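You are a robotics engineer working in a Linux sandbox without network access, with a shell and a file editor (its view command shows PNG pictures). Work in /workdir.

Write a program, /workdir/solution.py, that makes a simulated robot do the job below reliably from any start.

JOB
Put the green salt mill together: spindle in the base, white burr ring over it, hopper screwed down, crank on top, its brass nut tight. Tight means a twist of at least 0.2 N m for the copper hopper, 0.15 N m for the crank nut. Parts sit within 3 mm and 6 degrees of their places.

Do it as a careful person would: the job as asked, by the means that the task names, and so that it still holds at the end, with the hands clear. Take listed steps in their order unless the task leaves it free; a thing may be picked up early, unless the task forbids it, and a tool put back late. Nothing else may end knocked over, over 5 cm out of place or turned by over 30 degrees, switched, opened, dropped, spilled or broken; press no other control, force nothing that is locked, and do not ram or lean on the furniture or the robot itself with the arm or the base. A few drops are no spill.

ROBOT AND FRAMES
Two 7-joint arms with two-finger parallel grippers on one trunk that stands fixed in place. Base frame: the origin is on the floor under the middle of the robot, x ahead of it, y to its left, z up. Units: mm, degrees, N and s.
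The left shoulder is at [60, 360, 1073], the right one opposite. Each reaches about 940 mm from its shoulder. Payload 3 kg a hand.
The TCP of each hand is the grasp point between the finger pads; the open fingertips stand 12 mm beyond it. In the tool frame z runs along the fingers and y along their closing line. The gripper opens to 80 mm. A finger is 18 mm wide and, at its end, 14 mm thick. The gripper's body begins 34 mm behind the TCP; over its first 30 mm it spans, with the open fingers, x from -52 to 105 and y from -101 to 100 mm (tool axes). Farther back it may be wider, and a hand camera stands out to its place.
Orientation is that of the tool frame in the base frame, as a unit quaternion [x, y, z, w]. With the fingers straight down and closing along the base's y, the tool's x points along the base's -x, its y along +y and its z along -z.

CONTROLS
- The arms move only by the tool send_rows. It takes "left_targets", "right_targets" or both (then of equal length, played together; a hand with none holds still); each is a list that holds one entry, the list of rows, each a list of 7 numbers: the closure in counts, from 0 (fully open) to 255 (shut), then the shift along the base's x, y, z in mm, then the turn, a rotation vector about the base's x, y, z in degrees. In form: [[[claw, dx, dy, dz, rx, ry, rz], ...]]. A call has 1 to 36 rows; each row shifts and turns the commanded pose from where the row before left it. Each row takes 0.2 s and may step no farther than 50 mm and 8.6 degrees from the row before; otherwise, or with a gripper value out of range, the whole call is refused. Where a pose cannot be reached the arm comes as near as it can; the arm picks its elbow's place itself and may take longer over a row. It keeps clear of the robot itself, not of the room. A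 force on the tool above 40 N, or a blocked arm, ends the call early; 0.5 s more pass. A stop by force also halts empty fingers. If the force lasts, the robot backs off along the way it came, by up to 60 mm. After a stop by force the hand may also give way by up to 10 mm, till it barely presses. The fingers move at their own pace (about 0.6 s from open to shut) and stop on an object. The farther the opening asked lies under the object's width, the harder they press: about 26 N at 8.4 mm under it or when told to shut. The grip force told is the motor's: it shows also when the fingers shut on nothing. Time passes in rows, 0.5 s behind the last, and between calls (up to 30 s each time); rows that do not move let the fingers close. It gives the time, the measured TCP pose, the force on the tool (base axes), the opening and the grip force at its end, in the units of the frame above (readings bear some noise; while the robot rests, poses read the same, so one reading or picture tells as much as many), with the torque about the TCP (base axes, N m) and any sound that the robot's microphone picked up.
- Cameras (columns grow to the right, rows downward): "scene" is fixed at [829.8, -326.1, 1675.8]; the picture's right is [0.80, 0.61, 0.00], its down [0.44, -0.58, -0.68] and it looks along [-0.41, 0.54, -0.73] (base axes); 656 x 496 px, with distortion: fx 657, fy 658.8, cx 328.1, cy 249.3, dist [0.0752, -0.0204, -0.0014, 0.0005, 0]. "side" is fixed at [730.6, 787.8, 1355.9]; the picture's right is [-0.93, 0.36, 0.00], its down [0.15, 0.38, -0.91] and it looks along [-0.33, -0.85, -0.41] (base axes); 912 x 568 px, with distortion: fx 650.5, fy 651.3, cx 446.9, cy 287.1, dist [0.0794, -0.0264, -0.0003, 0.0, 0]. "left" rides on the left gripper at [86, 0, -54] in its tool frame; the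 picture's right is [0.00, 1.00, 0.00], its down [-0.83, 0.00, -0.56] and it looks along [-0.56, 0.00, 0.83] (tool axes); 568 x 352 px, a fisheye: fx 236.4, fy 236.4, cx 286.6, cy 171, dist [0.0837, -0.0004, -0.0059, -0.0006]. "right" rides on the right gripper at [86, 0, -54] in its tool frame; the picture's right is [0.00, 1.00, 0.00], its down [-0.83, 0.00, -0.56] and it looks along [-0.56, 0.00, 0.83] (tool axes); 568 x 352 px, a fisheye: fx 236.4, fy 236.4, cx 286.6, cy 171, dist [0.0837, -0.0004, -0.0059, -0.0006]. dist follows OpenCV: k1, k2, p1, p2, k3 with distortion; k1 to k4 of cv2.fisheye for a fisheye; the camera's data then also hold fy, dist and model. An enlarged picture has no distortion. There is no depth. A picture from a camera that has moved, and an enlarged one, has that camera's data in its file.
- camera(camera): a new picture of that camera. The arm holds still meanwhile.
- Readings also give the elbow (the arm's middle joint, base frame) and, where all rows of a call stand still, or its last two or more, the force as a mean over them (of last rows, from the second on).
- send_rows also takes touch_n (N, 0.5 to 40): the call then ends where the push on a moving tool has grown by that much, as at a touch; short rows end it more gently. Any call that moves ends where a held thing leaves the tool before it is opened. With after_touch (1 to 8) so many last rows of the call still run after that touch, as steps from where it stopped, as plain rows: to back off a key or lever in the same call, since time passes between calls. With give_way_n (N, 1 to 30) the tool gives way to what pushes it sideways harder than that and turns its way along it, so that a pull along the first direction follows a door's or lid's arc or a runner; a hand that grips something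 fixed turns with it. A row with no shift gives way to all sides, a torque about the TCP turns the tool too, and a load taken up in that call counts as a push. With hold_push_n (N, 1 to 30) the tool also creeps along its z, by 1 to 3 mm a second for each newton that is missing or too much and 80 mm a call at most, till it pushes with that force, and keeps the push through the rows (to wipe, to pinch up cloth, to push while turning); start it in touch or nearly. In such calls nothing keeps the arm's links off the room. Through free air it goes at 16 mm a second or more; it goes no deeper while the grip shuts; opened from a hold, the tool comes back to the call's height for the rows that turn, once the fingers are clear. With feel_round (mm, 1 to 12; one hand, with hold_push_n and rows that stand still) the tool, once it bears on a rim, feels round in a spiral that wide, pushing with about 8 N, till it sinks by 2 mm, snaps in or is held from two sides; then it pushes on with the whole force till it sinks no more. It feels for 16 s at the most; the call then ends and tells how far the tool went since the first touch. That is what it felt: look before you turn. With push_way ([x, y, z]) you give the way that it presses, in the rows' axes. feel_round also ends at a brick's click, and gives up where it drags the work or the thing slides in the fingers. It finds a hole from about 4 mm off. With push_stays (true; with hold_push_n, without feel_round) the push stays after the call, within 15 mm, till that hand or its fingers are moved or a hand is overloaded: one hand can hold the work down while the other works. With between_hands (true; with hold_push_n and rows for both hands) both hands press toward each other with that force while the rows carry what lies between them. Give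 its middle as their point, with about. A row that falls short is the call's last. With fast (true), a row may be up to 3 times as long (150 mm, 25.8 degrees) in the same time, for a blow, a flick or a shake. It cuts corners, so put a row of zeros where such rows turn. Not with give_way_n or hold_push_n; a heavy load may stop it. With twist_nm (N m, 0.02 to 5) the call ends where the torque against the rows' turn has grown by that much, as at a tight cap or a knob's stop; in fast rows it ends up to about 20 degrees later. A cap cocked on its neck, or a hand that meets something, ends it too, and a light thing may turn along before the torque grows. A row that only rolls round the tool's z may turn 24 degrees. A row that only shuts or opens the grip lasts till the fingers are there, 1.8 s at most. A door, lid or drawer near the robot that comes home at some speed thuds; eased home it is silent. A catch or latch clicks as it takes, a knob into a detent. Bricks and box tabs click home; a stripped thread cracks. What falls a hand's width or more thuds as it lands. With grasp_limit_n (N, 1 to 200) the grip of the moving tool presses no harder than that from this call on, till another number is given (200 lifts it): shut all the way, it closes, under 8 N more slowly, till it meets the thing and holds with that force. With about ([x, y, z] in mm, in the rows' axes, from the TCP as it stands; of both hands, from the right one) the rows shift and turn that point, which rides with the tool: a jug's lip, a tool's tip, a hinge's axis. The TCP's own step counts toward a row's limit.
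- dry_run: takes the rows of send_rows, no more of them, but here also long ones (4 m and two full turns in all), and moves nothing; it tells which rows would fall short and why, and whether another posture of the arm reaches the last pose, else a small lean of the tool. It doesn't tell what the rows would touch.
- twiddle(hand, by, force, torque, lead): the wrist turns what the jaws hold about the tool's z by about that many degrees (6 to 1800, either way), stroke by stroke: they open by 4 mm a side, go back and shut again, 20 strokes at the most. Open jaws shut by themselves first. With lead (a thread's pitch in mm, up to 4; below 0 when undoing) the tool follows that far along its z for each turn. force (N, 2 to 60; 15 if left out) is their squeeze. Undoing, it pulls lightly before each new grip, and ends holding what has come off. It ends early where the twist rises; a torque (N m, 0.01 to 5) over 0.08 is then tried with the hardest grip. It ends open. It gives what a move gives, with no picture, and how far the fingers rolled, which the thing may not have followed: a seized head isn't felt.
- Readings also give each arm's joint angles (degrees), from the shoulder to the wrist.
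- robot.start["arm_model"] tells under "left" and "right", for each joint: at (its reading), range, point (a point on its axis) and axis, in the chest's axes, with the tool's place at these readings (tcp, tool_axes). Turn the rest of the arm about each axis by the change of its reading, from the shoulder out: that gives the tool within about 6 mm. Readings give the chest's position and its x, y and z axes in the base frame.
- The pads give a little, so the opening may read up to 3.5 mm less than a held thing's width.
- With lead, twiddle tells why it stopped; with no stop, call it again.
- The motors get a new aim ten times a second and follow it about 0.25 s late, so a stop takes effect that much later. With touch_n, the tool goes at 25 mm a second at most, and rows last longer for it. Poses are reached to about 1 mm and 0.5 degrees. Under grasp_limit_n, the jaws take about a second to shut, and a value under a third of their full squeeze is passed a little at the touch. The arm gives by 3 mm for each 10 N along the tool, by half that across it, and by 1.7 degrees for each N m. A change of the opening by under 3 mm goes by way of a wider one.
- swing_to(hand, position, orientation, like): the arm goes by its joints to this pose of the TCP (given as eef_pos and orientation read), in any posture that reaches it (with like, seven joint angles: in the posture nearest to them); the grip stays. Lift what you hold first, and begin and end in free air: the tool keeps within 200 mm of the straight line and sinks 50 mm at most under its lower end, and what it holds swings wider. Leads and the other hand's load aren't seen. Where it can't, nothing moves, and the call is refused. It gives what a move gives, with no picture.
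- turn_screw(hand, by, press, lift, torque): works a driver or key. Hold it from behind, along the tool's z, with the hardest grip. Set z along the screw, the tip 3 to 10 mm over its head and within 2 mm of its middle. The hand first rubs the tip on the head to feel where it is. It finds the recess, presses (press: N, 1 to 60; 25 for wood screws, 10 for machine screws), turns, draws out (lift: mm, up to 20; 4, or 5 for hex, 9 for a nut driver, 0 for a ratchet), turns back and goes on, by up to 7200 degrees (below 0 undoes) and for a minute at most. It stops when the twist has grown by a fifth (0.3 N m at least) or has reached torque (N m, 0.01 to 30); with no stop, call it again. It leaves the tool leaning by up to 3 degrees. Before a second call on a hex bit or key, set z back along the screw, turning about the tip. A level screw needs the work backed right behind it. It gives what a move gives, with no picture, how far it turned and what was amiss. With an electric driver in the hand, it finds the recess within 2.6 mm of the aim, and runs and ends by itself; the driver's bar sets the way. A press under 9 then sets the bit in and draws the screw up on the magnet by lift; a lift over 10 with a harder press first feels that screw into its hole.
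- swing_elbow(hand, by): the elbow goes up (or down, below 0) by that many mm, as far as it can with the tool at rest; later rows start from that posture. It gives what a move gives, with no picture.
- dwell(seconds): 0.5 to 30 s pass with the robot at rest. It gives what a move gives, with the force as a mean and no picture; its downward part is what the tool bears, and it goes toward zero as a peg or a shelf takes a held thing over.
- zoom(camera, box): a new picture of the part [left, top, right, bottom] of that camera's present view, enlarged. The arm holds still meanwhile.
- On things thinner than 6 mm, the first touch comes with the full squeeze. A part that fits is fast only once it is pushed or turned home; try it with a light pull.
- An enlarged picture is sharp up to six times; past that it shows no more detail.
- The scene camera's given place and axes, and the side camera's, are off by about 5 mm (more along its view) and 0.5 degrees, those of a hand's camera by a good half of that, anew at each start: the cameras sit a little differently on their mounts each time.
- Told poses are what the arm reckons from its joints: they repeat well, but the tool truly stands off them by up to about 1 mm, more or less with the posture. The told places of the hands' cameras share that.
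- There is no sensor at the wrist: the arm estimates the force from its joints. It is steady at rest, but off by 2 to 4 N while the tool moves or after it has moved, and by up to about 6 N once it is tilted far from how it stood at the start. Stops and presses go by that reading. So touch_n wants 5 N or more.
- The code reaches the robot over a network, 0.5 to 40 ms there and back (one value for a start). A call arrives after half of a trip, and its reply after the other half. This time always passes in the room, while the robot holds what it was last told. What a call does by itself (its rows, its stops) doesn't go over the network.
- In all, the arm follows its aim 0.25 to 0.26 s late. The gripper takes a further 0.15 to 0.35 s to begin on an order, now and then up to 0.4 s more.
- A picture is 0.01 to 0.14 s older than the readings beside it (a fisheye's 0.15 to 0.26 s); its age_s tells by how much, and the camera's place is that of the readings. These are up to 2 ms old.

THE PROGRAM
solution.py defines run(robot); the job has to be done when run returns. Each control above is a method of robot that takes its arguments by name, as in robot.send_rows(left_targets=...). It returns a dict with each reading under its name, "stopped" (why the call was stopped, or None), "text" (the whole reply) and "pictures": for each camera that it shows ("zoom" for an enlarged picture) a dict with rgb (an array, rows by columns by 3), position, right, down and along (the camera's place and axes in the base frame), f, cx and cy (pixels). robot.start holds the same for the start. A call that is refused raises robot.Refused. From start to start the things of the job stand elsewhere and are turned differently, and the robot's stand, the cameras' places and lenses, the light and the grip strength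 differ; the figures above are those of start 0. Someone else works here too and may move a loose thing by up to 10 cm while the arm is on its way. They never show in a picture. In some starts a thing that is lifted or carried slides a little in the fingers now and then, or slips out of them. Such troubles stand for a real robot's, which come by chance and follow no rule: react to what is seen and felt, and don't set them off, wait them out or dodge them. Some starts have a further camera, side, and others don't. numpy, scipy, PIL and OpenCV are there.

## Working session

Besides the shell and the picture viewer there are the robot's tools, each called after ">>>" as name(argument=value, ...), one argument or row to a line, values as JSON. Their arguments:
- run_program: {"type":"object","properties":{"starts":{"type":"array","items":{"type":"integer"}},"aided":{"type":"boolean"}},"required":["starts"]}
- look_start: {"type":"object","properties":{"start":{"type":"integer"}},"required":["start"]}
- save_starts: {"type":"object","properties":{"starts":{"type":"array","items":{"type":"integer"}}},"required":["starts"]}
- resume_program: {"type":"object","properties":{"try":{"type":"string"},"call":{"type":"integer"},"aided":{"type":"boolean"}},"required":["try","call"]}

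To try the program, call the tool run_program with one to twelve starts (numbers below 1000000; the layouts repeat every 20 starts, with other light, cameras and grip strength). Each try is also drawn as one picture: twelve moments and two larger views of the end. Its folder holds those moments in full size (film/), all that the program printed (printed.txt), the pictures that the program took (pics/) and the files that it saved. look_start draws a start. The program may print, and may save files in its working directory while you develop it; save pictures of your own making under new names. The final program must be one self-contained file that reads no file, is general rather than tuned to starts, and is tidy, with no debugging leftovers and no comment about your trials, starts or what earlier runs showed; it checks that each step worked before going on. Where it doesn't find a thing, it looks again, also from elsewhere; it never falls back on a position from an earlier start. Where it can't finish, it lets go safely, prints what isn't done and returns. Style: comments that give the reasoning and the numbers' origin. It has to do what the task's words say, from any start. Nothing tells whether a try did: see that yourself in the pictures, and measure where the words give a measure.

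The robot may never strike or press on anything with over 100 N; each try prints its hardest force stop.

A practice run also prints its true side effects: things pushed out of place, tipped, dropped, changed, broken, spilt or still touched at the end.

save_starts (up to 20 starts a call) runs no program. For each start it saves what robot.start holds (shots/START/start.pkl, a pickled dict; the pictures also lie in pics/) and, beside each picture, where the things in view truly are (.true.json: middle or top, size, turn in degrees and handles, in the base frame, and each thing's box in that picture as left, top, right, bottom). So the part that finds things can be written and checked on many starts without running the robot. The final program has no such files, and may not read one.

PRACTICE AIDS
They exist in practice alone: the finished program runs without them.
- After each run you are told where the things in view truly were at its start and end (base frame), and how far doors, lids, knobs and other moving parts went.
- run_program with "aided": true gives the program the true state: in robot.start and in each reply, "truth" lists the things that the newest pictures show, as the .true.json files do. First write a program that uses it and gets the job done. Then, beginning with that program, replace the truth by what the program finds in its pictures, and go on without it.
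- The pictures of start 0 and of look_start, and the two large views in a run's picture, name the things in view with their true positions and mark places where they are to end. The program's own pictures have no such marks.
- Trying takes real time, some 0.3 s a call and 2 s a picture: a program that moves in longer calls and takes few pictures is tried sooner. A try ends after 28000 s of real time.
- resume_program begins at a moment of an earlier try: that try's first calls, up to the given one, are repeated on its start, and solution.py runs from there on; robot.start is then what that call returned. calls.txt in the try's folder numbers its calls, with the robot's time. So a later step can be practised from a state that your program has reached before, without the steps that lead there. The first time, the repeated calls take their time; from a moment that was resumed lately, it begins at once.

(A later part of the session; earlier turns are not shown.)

View /workdir/v/a.png

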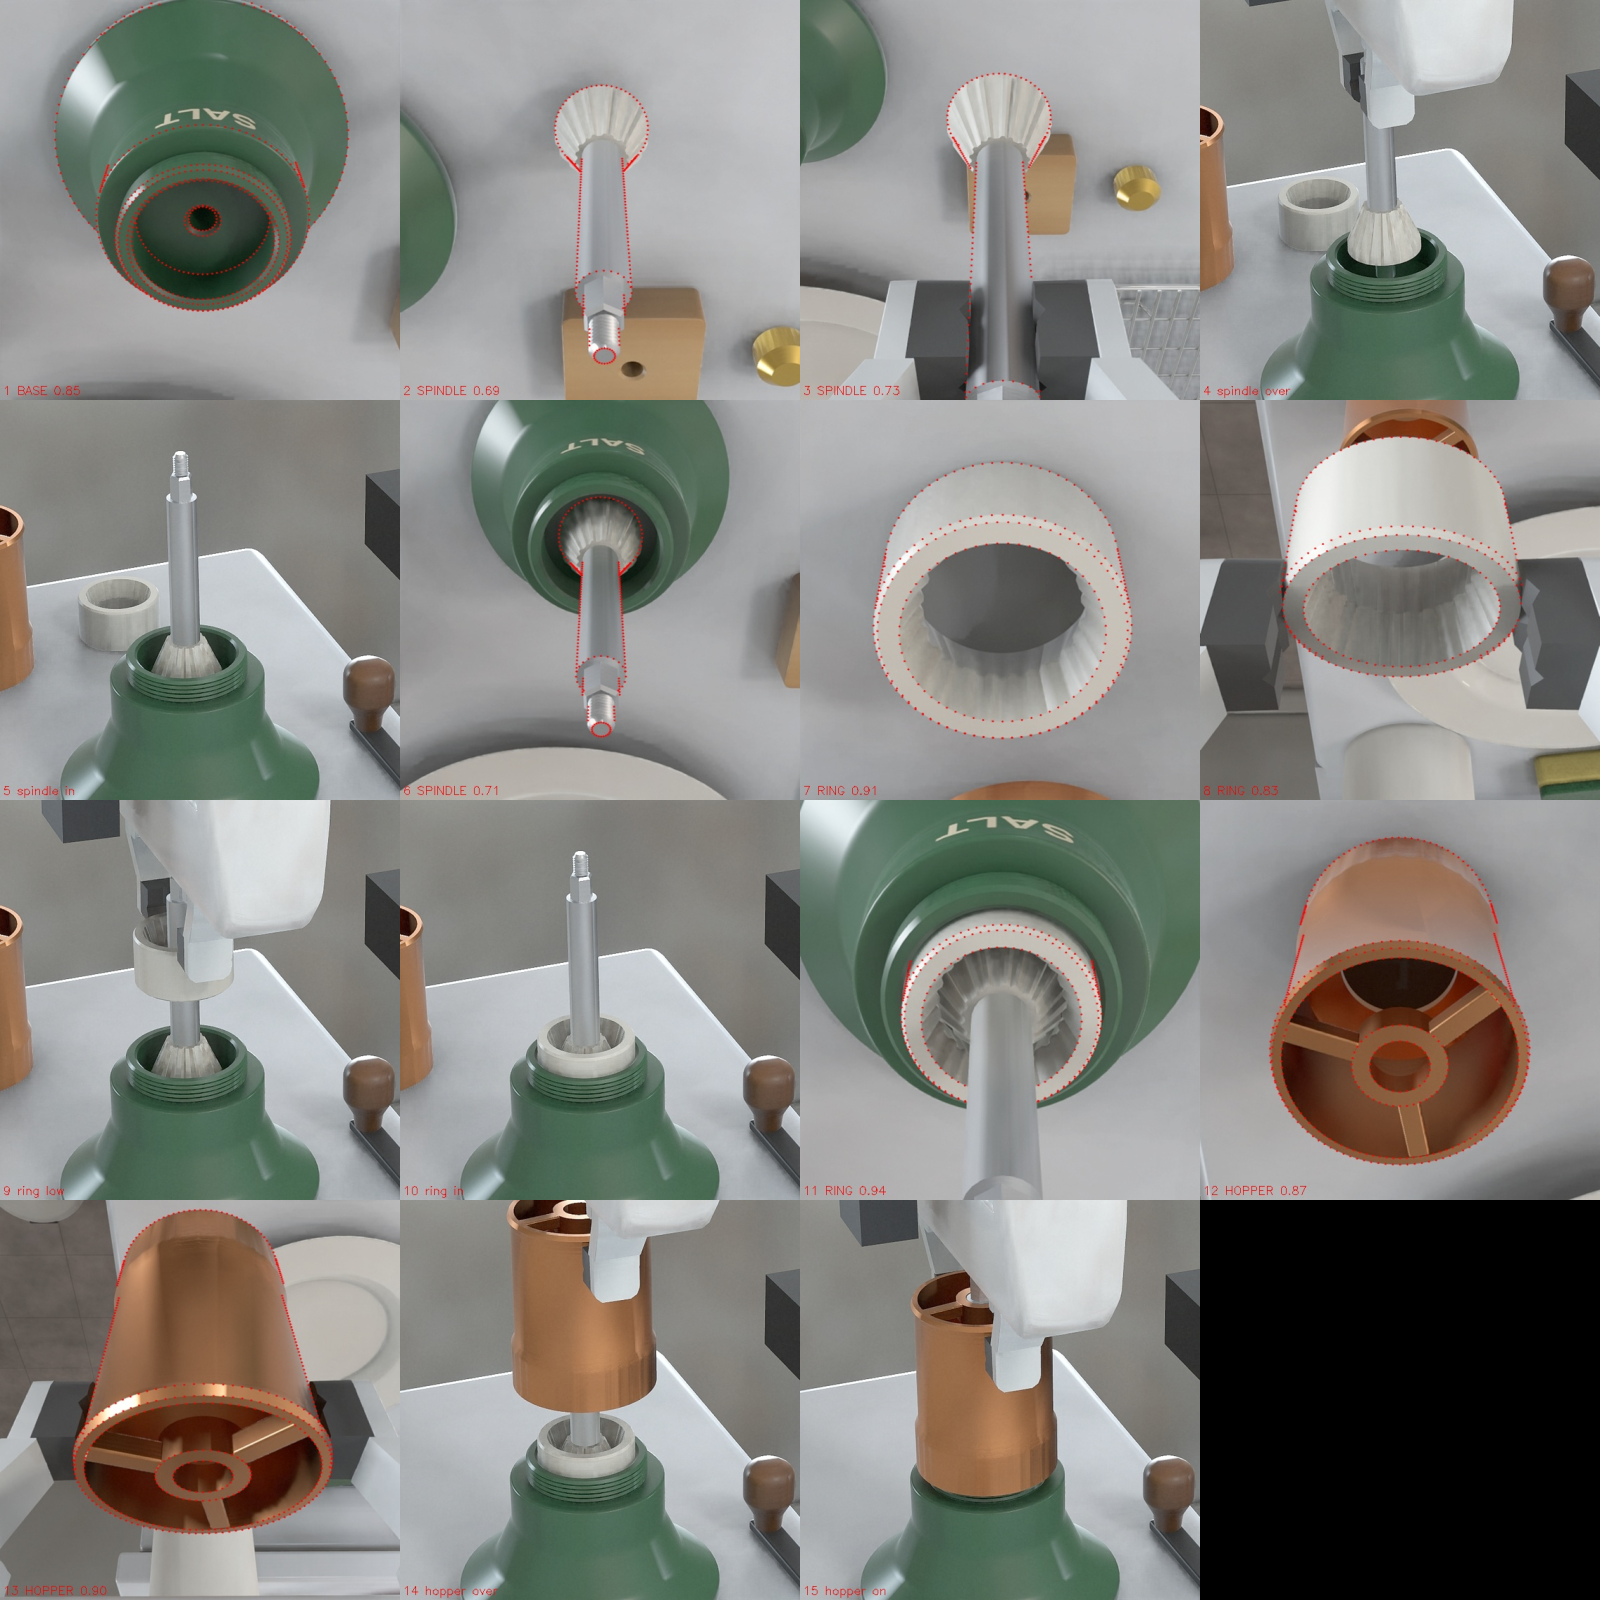

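```bash
cd /workdir && ls && cat build.sh && for f in src/*.py; do echo "=== $f"; cat $f; done
```

```text
ba.py
ba2.py
ba3.py
build.sh
dev.py
devtail.py
e1.py
exp_lib.py
fits.py
geo.pkl
lib.py
mont.py
ov.py
pics
runs
sheet.py
shots
solution.py
src
start0
survey.py
t1.py
v
vis0.py
#!/bin/bash
cd /workdir; cat src/*.py "$@" > solution.py; cat src/*.py > lib.py
=== src/0_head.py
"""Put the salt mill together: spindle, burr ring, hopper, crank, nut."""
import itertools

import cv2
import numpy as np
from scipy.optimize import least_squares
from scipy.spatial.transform import Rotation

EX, EY, EZ = np.eye(3)


=== src/1_geometry.py
# ---------------------------------------------------------------------------
# Poses
# ---------------------------------------------------------------------------

def unit(v):
    v = np.asarray(v, float)
    return v / np.maximum(np.linalg.norm(v, axis=-1, keepdims=True), 1e-9)


def turn(vector):
    """Rotation matrix (or a stack of them) of a rotation vector in degrees."""
    return Rotation.from_rotvec(np.array(vector, float), degrees=True).as_matrix()


def turn_of(matrix):
    return Rotation.from_matrix(matrix).as_rotvec(degrees=True)


def angle_between(a, b):
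    return float(np.degrees(np.arccos(np.clip(unit(a) @ unit(b), -1, 1))))


def swing(a, b):
    """The shortest rotation that takes direction a to direction b."""
    return turn(unit(np.cross(a, b)) * angle_between(a, b))


def bearing(v):
    return float(np.degrees(np.arctan2(v[1], v[0])))


def heading(degrees):
    return turn(EZ * degrees) @ EX


def wrap(angle, period=360.0):
    return (angle + period / 2) % period - period / 2


def apart(a, b):
    """Distance seen from above."""
    return float(np.hypot(a[0] - b[0], a[1] - b[1]))


class Pose:
    """A place p and axes R. Called with points, it takes them to the parent frame."""

    def __init__(self, p=(0, 0, 0), R=np.eye(3)):
        self.p, self.R = np.array(p, float), np.array(R, float)

    def __call__(self, points):
        return np.asarray(points, float) @ self.R.T + self.p

    def __matmul__(self, other):
        return Pose(self(other.p), self.R @ other.R)

    def inverse(self):
        return Pose(-self.R.T @ self.p, self.R.T)

    def shifted(self, by):
        return Pose(self.p + by, self.R)

    def turned(self, vector, about):
        R = turn(vector)
        return Pose(R @ (self.p - about) + about, R @ self.R)

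    @property
    def axis(self):
        return self.R[:, 2]


# ---------------------------------------------------------------------------
# What the parts look like (mm; each in its own frame, z up from its foot).
# All sizes were measured from enlarged hand camera pictures.
# ---------------------------------------------------------------------------

class Shape:
    """A thing as the edges that a camera sees of it.

    bodies: (x, outline) of solids of revolution; they hide what is behind them
    rims:   (x, radius, z) of circular edges
    flanks: (x, r0, z0, r1, z1) of cylinders and cones, seen by their two sides
    lines:  (from, to) of straight edges
    boxes:  (low corner, high corner) of further solids
    """
    CELL = 0.125

    def __init__(self, bodies=(), rims=(), flanks=(), lines=(), boxes=()):
        self.flanks, self.boxes = flanks, boxes
        self.bodies = [(x, self._filled(outline)) for x, outline in bodies]
        points, tangents = [np.zeros((0, 3))], [np.zeros((0, 3))]
        for x, r, z in rims:
            a = np.linspace(0, 2 * np.pi, int(np.clip(4 * r, 24, 100)), endpoint=False)
            points.append(np.c_[x + r * np.cos(a), r * np.sin(a), z + 0 * a])
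            tangents.append(np.c_[-np.sin(a), np.cos(a), 0 * a])
        for a, b in lines:
            along = self._along(a, b)
            points.append(along[0])
            tangents.append(along[1])
        self.points, self.tangents = np.vstack(points), np.vstack(tangents)

    @staticmethod
    def _along(a, b):
        a, b = np.array(a, float), np.array(b, float)
        n = int(np.clip(np.linalg.norm(b - a) / 1.2, 5, 40))
        return a + (np.arange(n)[:, None] + 1) / (n + 1) * (b - a), np.tile(unit(b - a), (n, 1))

    def _filled(self, outline):
        """The body's section, shrunk by 0.4 mm so that it does not hide its own edges."""
        corners = np.round(np.array(outline) / self.CELL).astype(np.int32)
        width, height = corners.max(0) + 2
        half = cv2.fillPoly(np.zeros((height, width), np.uint8), [corners], 1)
        whole = cv2.erode(np.hstack([half[:, ::-1], half]), np.ones((7, 7)), borderValue=0)
        return whole[:, width:] > 0

    def hides(self, points, eye):
        way = unit(eye - points)
        hidden = np.zeros(len(points), bool)
        for x, section in self.bodies:
            nearest = ((np.array([x, 0, 0]) - points)[:, :2] * way[:, :2]).sum(1)
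            nearest /= np.maximum((way[:, :2] ** 2).sum(1), 1e-6)
            first = np.clip(nearest - 90, 0.5, 60)
            steps = (first[:, None] + np.arange(0, 150, 0.75))[..., None]
            q = (points[:, None] + steps * way[:, None]).astype(np.float32) / self.CELL
            r = np.hypot(q[..., 0] - x / self.CELL, q[..., 1]).astype(int)
            z = q[..., 2].astype(int)
            hidden |= section[np.clip(z, 0, len(section) - 1),
                              np.minimum(r, section.shape[1] - 1)].any(1)
        for low, high in self.boxes:
            with np.errstate(divide="ignore", invalid="ignore"):
                a, b = (np.array(low) - points) / way, (np.array(high) - points) / way
            enters, leaves = np.minimum(a, b).max(1), np.maximum(a, b).min(1)
            hidden |= leaves > np.maximum(enters, 0) + 0.5
        return hidden

    def edges(self, pose, eye, blockers=()):
        """Points and tangents, in the shape's frame, of the edges in sight of the eye."""
        own_eye = pose.inverse()(eye)
        points, tangents = [self.points], [self.tangents]
        for x, r0, z0, r1, z1 in self.flanks:
            dx, dy, height = own_eye - (x, 0, z0)
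            grazing = (r0 + (r1 - r0) * height / (z1 - z0)) / max(np.hypot(dx, dy), 1e-6)
            for side in (-1, 1) if abs(grazing) < 1 else ():
                a = np.arctan2(dy, dx) + side * np.arccos(grazing)
                along = self._along((x + r0 * np.cos(a), r0 * np.sin(a), z0),
                                    (x + r1 * np.cos(a), r1 * np.sin(a), z1))
                points.append(along[0])
                tangents.append(along[1])
        points, tangents = np.vstack(points), np.vstack(tangents)
        seen = ~self.hides(points, own_eye)
        for shape, place in blockers:
            seen &= ~shape.hides((place.inverse() @ pose)(points), place.inverse()(eye))
        return points[seen], tangents[seen]


def hexagon(across_flats, z, turned=0.0):
    corners = [heading(turned + 60 * k) * across_flats / np.sqrt(3) + EZ * z for k in range(7)]
    return list(zip(corners, corners[1:]))


=== src/2_shapes.py
BASE = Shape(
    bodies=[(0, [(0, 0), (54, 0), (55, 1), (55, 9), (40, 22), (32, 40), (32, 59), (25, 59),
                 (25, 69), (24, 70), (21.5, 70), (20.5, 69), (20.5, 56), (5.5, 56), (4.3, 55),
                 (4.3, 40), (0, 40)])],
    rims=[(0, 54.7, 0.8), (0, 54.9, 9.2), (0, 31.9, 59), (0, 25, 68.9), (0, 24, 70),
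          (0, 21.5, 70), (0, 20.4, 68.9), (0, 20.5, 56), (0, 5.5, 56), (0, 4.3, 54.9)],
    flanks=[(0, 32, 40, 32, 59)])
SPINDLE = Shape(
    bodies=[(0, [(0, 0), (3, 0), (4, 1), (4, 13), (15, 13), (7.5, 33), (6, 33), (6, 97.6),
                 (4, 97.6), (4, 107), (3, 107), (3, 115.6), (2, 116.7), (0, 116.7)])],
    rims=[(0, 15.05, 13.1), (0, 6, 97.6), (0, 2, 116.7)],
    flanks=[(0, 4, 1, 4, 13), (0, 15, 13, 8, 33), (0, 6, 33, 6, 97.6),
            (0, 4.3, 97.6, 4.3, 106), (0, 2.9, 108, 2.9, 115)])
RING = Shape(
    bodies=[(0, [(15.5, 0), (19, 0), (20, 1), (20, 21), (19.3, 22), (16, 22), (14, 10)])],
    rims=[(0, 20, 1), (0, 20, 21), (0, 19.3, 22), (0, 15.95, 22)],
    flanks=[(0, 20, 1, 20, 21)])
HOPPER = Shape(
    bodies=[(0, [(25.5, 0), (29, 0), (29, 17), (27.5, 20), (27.5, 70), (28.5, 72), (27.8, 74),
                 (25.7, 74), (25.7, 30), (16, 14), (25.5, 12)])],
    rims=[(0, 29, 0), (0, 28.45, 71.9), (0, 27.8, 74), (0, 25.75, 74), (0, 10.5, 74),
          (0, 6.6, 74)],
    flanks=[(0, 29, 0, 29, 17), (0, 27.45, 20, 27.45, 70)])
NUT = Shape(
    bodies=[(0, [(0, 0), (12, 0), (12, 12), (7, 17), (0, 17)])],
    rims=[(0, 12, 0.8), (0, 12, 12), (0, 7, 17)],
    flanks=[(0, 12, 1, 12, 12)])
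# The spindle's upper end alone: shaft, hexagon and threaded tip.
SPINDLE_END = Shape(
    bodies=[(0, [(0, 60), (6, 60), (6, 97.6), (4.1, 97.6), (4.1, 106.5), (2.9, 107.6),
                 (2.9, 115.6), (2, 116.7), (0, 116.7)])],
    rims=[(0, 6, 97.6), (0, 2, 116.7)],
    flanks=[(0, 6, 90, 6, 97.6), (0, 2.9, 108, 2.9, 115)],
    lines=hexagon(8.1, 97.7) + hexagon(8.1, 106.7) + hexagon(6.7, 107.7)
    + [(corner, corner + 9 * EZ) for corner, _ in hexagon(8.1, 97.7)])
# The crank's frame is at its hub, x along its arm; two corners of its hole lie on x.
KNOB_X = 80.0
CRANK = Shape(
    bodies=[(0, [(4.5, 0), (11, 0), (11, 10.2), (4.5, 10.2)]),
            (KNOB_X, [(0, 4), (6.5, 4), (7, 12), (11.3, 19), (11.3, 31), (6, 37), (0, 38)])],
    boxes=[((8, -5.7, 0.3), (86.7, 5.7, 3.9))],
    rims=[(0, 10.95, 0), (0, 10.95, 10.2), (KNOB_X, 11.3, 31)],
    flanks=[(0, 10.95, 0, 10.95, 10.2), (KNOB_X, 11.3, 20, 11.3, 31)],
    lines=hexagon(8.4, 10.2)
    + [((10, y, z), (87, y, z)) for y in (-6, 6) for z in (0, 4.2)]
    + [((87.1, -6, z), (87.1, 6, z)) for z in (0, 4.2)])


def hand_boxes(width):
    """The hand in the tool frame: fingertips, fingers, palm, the box on it, camera, wrist."""
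    boxes = [((-22, -102, -100), (22, 102, -35)), ((-32, -102, -100), (32, 102, -50)),
             ((-53, -22, -86), (-22, 22, -43)), ((68, -16, -78), (106, 16, -34)),
             ((30, -8, -105), (70, 8, -68)), ((-58, -90, -260), (58, 90, -100))]
    for side in (-1, 1):
        for x, y0, y1, z0, z1 in ((9, 0, 14, -7, 12), (11, 8, 27, -35, -7)):
            ys = sorted((side * (width / 2 + y0), side * (width / 2 + y1)))
            boxes.append(((-x, ys[0], z0), (x, ys[1], z1)))
    return boxes
=== src/3_vision.py


# ---------------------------------------------------------------------------
# Seeing: shapes are matched to the edges of a picture. Only an edge's
# direction counts, so the light and the colour cast do not matter.
# ---------------------------------------------------------------------------

def sample(image, where):
    """The image's values at an (n, m, 2) array of pixel places; zero outside it."""
    where = np.asarray(where, np.float32)
    return np.vstack([cv2.remap(image, where[k:k + 30000], None, cv2.INTER_LINEAR)
                      for k in range(0, len(where), 30000)])


def camera_pose(picture):
    axes = np.array([picture["right"], picture["down"], picture["along"]], float).T
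    return Pose(picture["position"], Rotation.from_matrix(axes).as_matrix())


class View:
    """A picture with its camera; blockers are (shape, pose) of what stands in the way."""

    def __init__(self, picture):
        self.rgb = np.asarray(picture["rgb"])
        self.camera = camera_pose(picture)
        self.focal = np.array([picture["f"], picture.get("fy", picture["f"])], np.float32)
        self.centre = np.array([picture["cx"], picture["cy"]], np.float32)
        self.model, self.dist = picture.get("model"), picture.get("dist")
        self.blockers, self.tool = [], None
        # The root evens out the contrast of black, green and white parts.
        self.tones = np.sqrt(self.rgb.astype(np.float32) / 255 + 0.01)
        self._fields = {}

    def project(self, points):
        q = (np.asarray(points, np.float32) - self.camera.p.astype(np.float32)) \
            @ self.camera.R.astype(np.float32)
        xy = q[..., :2] / np.maximum(q[..., 2:], 1e-3)
        if self.model is not None:
            k = [float(v) for v in self.dist]
            r = np.maximum(np.linalg.norm(xy, axis=-1, keepdims=True), 1e-6)
            if self.model == "fisheye":
                a = np.arctan(r)
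                xy = xy / r * a * np.polyval(k[::-1] + [1], a * a)
            else:
                r2, x, y = np.minimum(r * r, 2), xy[..., :1], xy[..., 1:]
                xy = xy * np.polyval([k[4], k[1], k[0], 1], r2) + np.concatenate(
                    [2 * k[2] * x * y + k[3] * (r2 + 2 * x * x),
                     2 * k[3] * x * y + k[2] * (r2 + 2 * y * y)], axis=-1)
        return xy * self.focal + self.centre

    def contains(self, pixels, margin=3):
        return ((pixels >= margin) & (pixels < np.array(self.rgb.shape[1::-1]) - margin)).all(-1)

    def scale(self, point):
        """Pixels for each mm at that point."""
        offset = point - self.camera.p
        depth = np.linalg.norm(offset) if self.model == "fisheye" else offset @ self.camera.axis
        return float(self.focal[0] / max(depth, 20))

    def normals(self, points, tangents):
        along = unit(self.project(points + 0.25 * tangents) - self.project(points - 0.25 * tangents))
        return along[..., ::-1] * (-1, 1)

    def field(self, spread):
        """Edge directions as doubled angles, of length up to 1, smeared over spread pixels."""
        spread = 2 ** (round(2 * np.log2(spread)) / 2) if spread > 0.8 else 0
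        if 0 not in self._fields:
            smooth = cv2.GaussianBlur(self.tones, (0, 0), 0.9)
            gx = cv2.Sobel(smooth, cv2.CV_32F, 1, 0) / 8
            gy = cv2.Sobel(smooth, cv2.CV_32F, 0, 1) / 8
            power = (gx * gx + gy * gy).sum(2)
            # Most of any picture is blank, so the median is its grain.
            grain = 6 * np.median(power) + 1e-5
            self._fields[0] = (np.dstack([(gx * gx - gy * gy).sum(2), (2 * gx * gy).sum(2)])
                               / (power + grain)[..., None]).astype(np.float32)
        if spread not in self._fields:
            self._fields[spread] = cv2.GaussianBlur(self._fields[0], (0, 0), spread)
        return self._fields[spread]

    def agreement(self, points, tangents, slack=0.0):
        """For (n, m, 3) edge points: how well the picture's edges run along them, -1 to 1."""
        normal = self.normals(points, tangents)
        found = sample(self.field(slack * self.scale(points.reshape(-1, 3).mean(0))),
                       self.project(points))
        return (found[..., 0] * (normal[..., 0] ** 2 - normal[..., 1] ** 2)
                + found[..., 1] * 2 * normal[..., 0] * normal[..., 1])

    def nearest_edges(self, pixels, normals, reach):
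        """Offset along each normal to the best edge within reach pixels, and its weight."""
        steps = np.arange(-reach - 1, reach + 1.01, 0.5)
        if "smooth" not in self._fields:
            self._fields["smooth"] = cv2.GaussianBlur(self.tones, (0, 0), 1.0)
        values = sample(self._fields["smooth"], pixels[:, None] + steps[:, None] * normals[:, None])
        slope, steps = np.linalg.norm(values[:, 2:] - values[:, :-2], axis=2), steps[1:-1]
        peaks = slope[:, 1:-1] * ((slope[:, 1:-1] >= slope[:, 2:]) & (slope[:, 1:-1] > slope[:, :-2]))
        best = (peaks * np.exp(-0.5 * (steps[1:-1] / reach) ** 2)).argmax(1)
        rows = np.arange(len(pixels))
        a, b, c = slope[rows, best], slope[rows, best + 1], slope[rows, best + 2]
        offset = steps[best + 1] + np.clip(0.25 * (a - c) / np.minimum(a - 2 * b + c, -1e-9), -0.5, 0.5)
        there = sample(self.field(0), (pixels + offset[:, None] * normals)[:, None])[:, 0]
        along = (there[:, 0] * (normals[:, 0] ** 2 - normals[:, 1] ** 2)
                 + there[:, 1] * 2 * normals[:, 0] * normals[:, 1])
        return offset, np.clip(along, 0, 1) ** 2 * (peaks[rows, best] > 0)

    def edges_of(self, shape, pose):
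        points, tangents = shape.edges(pose, self.camera.p, self.blockers)
        inside = self.contains(self.project(pose(points)))
        return points[inside], tangents[inside]


class Freedom:
    """One way in which a pose is unsure: a shift along, or with `about` a turn round, a way.

    span is how far to search on either side; the fit takes half of it as the likely error.
    """

    def __init__(self, way, span, about=None):
        self.way, self.span, self.about = unit(way), span, about

    def moved(self, pose, by):
        if self.about is None:
            return pose.shifted(self.way * by)
        return pose.turned(self.way * by, self.about)

    def rate(self, points):
        if self.about is None:
            return np.tile(self.way, (len(points), 1))
        return np.cross(self.way, points - self.about) * np.pi / 180


def shifts(*spans, axes=np.eye(3)):
    return [Freedom(axes[:, k], span) for k, span in enumerate(spans) if span]


def match(shape, pose, views):
    """The share of the shape's visible edges that the pictures confirm."""
    scores = []
    for view in views:
        points, tangents = view.edges_of(shape, pose)
        if len(points):
            scores.append(view.agreement(pose(points)[None], (tangents @ pose.R.T)[None])[0])
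    return float(np.hstack(scores).mean()) if sum(map(len, scores)) > 15 else 0.0


def scan(shape, pose, views, freedoms, step, keep=1):
    """The best poses on a grid whose neighbours lie about step mm apart."""
    edges = [(view, *view.edges_of(shape, pose)) for view in views]
    edges = [(view, points[::1 + len(points) // 150], tangents[::1 + len(points) // 150])
             for view, points, tangents in edges if len(points)]
    if not edges:
        return [pose]
    cloud = pose(np.vstack([points for _, points, _ in edges]))
    R, p, sizes = pose.R[None], pose.p[None], []
    for freedom in freedoms:
        speed = np.sqrt((freedom.rate(cloud) ** 2).sum(1).mean())
        n = int(round(freedom.span * speed / step))
        moves = [freedom.moved(Pose(), by)
                 for by in np.linspace(-1, 1, 2 * n + 1) * freedom.span * (n > 0)]
        turns, places = np.array([m.R for m in moves]), np.array([m.p for m in moves])
        p = (np.einsum("mij,nj->nmi", turns, p) + places).reshape(-1, 3)
        R = np.einsum("mij,njk->nmik", turns, R).reshape(-1, 3, 3)
        sizes.append(len(moves))
    score = np.zeros(len(p))
    for view, points, tangents in edges:
        for k in range(0, len(p), 4000):
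            axes = R[k:k + 4000].transpose(0, 2, 1)
            score[k:k + 4000] += view.agreement(points @ axes + p[k:k + 4000, None],
                                                tangents @ axes, 0.6 * step).sum(1)
    cells = np.array(np.unravel_index(np.arange(len(p)), sizes)).T
    best = []
    while len(best) < keep and np.isfinite(score.max()):
        k = score.argmax()
        best.append(Pose(p[k], R[k]))
        score[np.abs(cells - cells[k]).max(1) <= 1] = -np.inf
    return best


def refine(shape, pose, views, freedoms, reach):
    """Draw the shape's edges onto the nearest picture edges, from reach mm down to 0.3."""
    total = np.zeros(len(freedoms))
    likely = np.diag([2 / freedom.span for freedom in freedoms])
    edges = [(view, *view.edges_of(shape, pose)) for view in views]
    for width in np.geomspace(max(reach, 0.3), 0.3, 5):
        rates, offsets, weights = [], [], []
        for view, points, tangents in edges:
            if len(points) < 5:
                continue
            points, scale = pose(points), view.scale(pose(points).mean(0))
            pixels, normals = view.project(points), view.normals(points, tangents @ pose.R.T)
            offset, weight = view.nearest_edges(pixels, normals, max(2, round(width * scale)))
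            noise = max(0.6, 0.25 * width * scale)
            rates.append(np.array([((view.project(points + 0.1 * freedom.rate(points)) - pixels)
                                    * normals).sum(1) * 10 for freedom in freedoms]).T / noise)
            offsets.append(offset / noise)
            weights.append(weight)
        if not rates:
            break
        rates, offsets, weights = np.vstack(rates), np.hstack(offsets), np.hstack(weights)
        move = np.zeros(len(freedoms))
        for _ in range(8):
            # Neighbouring points err alike, so each counts as a tenth of a measurement.
            w = np.sqrt(0.1 * weights / (1 + (rates @ move - offsets) ** 2))
            move = np.linalg.lstsq(np.vstack([rates * w[:, None], likely]),
                                   np.r_[offsets * w, -likely @ total], rcond=None)[0]
        for freedom, by in zip(freedoms, move):
            pose = freedom.moved(pose, by)
        total += move
    return pose


def fit(shape, guess, views, freedoms, step=1.0, keep=4):
    """The pose near the guess that suits the pictures best, and how well it does."""
    poses = [refine(shape, pose, views, freedoms, step)
             for pose in scan(shape, guess, views, freedoms, step, keep)]
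    scores = [match(shape, pose, views) for pose in poses]
    pose = refine(shape, poses[int(np.argmax(scores))], views, freedoms, 0.4)
    return pose, match(shape, pose, views)


=== src/4_arm.py
# ---------------------------------------------------------------------------
# Moving
# ---------------------------------------------------------------------------

DOWN = np.diag([-1.0, 1.0, -1.0])     # fingers down, closing along the base's y
SHUT = 255


class Trouble(Exception):
    """A step did not go as planned."""


def facing(yaw, tilt=0.0):
    """Fingers down, turned by yaw; with tilt they point ahead, the camera passing under."""
    return turn(EZ * yaw) @ DOWN @ turn(-EY * tilt)


class Arm:
    def __init__(self, robot, name, readings):
        self.robot, self.name, self.readings = robot, name, readings
        self.side = 1 if name == "left" else -1
        self.shoulder = np.array(readings["chest position"]) + robot.start["arm_model"][name]["point"][0]
        self.fisheye = View(robot.start["pictures"][name])
        self.aim = self.pose          # the commanded pose, which rows start from
        self.closure = 0
        self.told_mount = self.mount = self.pose.inverse() @ self.fisheye.camera
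        self.calibrated = self.at_rest = False

    @property
    def pose(self):
        return Pose(self.readings[self.name + "_eef_pos"],
                    Rotation.from_quat(self.readings[self.name + "_orientation"]).as_matrix())

    @property
    def width(self):
        return self.readings[self.name + "_width"]

    @property
    def force(self):
        return np.array(self.readings[self.name + "_wrist_force"])

    @property
    def torque(self):
        return np.array(self.readings[self.name + "_ft_torque"])

    def call(self, control, **arguments):
        reply = getattr(self.robot, control)(**arguments)
        self.readings.update(reply)
        self.at_rest = False
        return reply

    def rest(self, seconds=0.8):
        """A picture is up to 0.26 s older than its pose, so the arm must have settled."""
        if not self.at_rest:
            self.call("dwell", seconds=seconds)
            self.at_rest = True

    def easy_yaw(self, point):
        """The yaw at which the last joint is in the middle of its range (+-164) there."""
        return bearing(np.asarray(point) - self.shoulder) - 45 * self.side

    def yaw_of(self, pose):
        """A pose's turn about its own axis, counted so as not to pass the joint's stop."""
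        level = swing(pose.axis, -EZ) @ pose.R
        middle = self.easy_yaw(pose.p)
        return middle + wrap(bearing(-level[:, 0]) - middle)

    def rows_to(self, start, goal, step, turn_step=8.0):
        yaws = self.yaw_of(start), self.yaw_of(goal)
        leans = turn_of(swing(-EZ, start.axis)), turn_of(swing(-EZ, goal.axis))
        degrees = np.hypot(yaws[1] - yaws[0], np.linalg.norm(leans[1] - leans[0]))
        n = int(max(1, np.ceil(np.linalg.norm(goal.p - start.p) / step), np.ceil(degrees / turn_step)))
        # Half steps at both ends ease the hand in and out of the move.
        shares = np.r_[0, (np.arange(n) + 0.5) / n, 1] if step > 10 else np.linspace(0, 1, n + 1)
        axes = [turn(leans[0] + s * (leans[1] - leans[0])) @ facing(yaws[0] + s * (yaws[1] - yaws[0]))
                for s in shares]
        return [[self.closure, *(goal.p - start.p) * (shares[k + 1] - shares[k]),
                 *turn_of(axes[k + 1] @ axes[k].T)] for k in range(len(shares) - 1)]

    def play(self, rows, **options):
        """Send rows; returns why they were stopped, or None."""
        for k in range(0, len(rows), 36):
            part = [[float(v) for v in row] for row in rows[k:k + 36]]
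            stopped = self.call("send_rows", **{self.name + "_targets": [part]}, **options)["stopped"]
            for row in part:
                self.aim = Pose(self.aim.p + row[1:4], turn(row[4:]) @ self.aim.R)
            if stopped or "hold_push_n" in options or "give_way_n" in options:
                self.aim = self.pose
            if stopped:
                return stopped
        return None

    def still(self, n=1):
        return [[self.closure, 0, 0, 0, 0, 0, 0]] * n

    def move(self, goal, step=35.0, turn_step=8.0, **options):
        return self.play(self.rows_to(self.aim, goal, step, turn_step), **options)

    def go(self, *goals, step=35.0):
        """Move through free air; being stopped or falling short is trouble."""
        rows, start = [], self.aim
        for goal in goals:
            rows, start = rows + self.rows_to(start, goal, step), goal
        stopped = self.play(rows + self.still())
        if stopped:
            raise Trouble(f"the {self.name} arm was stopped: {stopped}")
        if np.linalg.norm(self.pose.p - start.p) > 6 or np.linalg.norm(turn_of(self.pose.R @ start.R.T)) > 3:
            self.aim = self.pose
            raise Trouble(f"the {self.name} arm fell short of its goal")

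    def settle_at(self, goal, tolerance=0.4):
        """The joints stick about 0.5 mm off their aim; come again until it is less."""
        for _ in range(4):
            self.rest()
            error = goal.p - self.pose.p
            if np.linalg.norm(error[:2]) < tolerance and abs(error[2]) < 1:
                return
            lean = turn_of(goal.R @ self.pose.R.T)
            if np.linalg.norm(error) > 0.9 or np.linalg.norm(lean) > 0.4:
                self.aim = self.pose
            self.play(self.rows_to(self.aim, goal.shifted(3 * EZ), 5)
                      + self.rows_to(goal.shifted(3 * EZ), goal, 1.5))
        self.rest()

    def open_to(self, width):
        self.closure = int(round(SHUT * (1 - min(width, 80) / 80)))
        self.play(self.still(2))

    def shut(self, force=200):
        self.closure = SHUT
        self.play(self.still(3), grasp_limit_n=force)

    def look(self, point, radius):
        """An enlarged picture of the hand camera round a point."""
        self.rest()
        self.fisheye.camera = self.pose @ self.mount
        size = np.array(self.fisheye.rgb.shape[1::-1])
        half = float(np.clip(radius * self.fisheye.scale(point), 30, size.min() / 2 - 1))
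        middle = np.clip(self.fisheye.project(point), half, size - half)
        box = [int(round(v)) for v in (*(middle - half), *(middle + half))]
        view = View(self.robot.zoom(camera=self.name, box=box)["pictures"]["zoom"])
        # The camera's axes are told with one more digit than the tool's.
        view.tool = Pose(self.pose.p, view.camera.R @ self.told_mount.R.T)
        view.camera = view.tool @ self.mount
        view.blockers = [(Shape(boxes=hand_boxes(self.width)[:2] + hand_boxes(self.width)[6:]), view.tool)]
        return view
```

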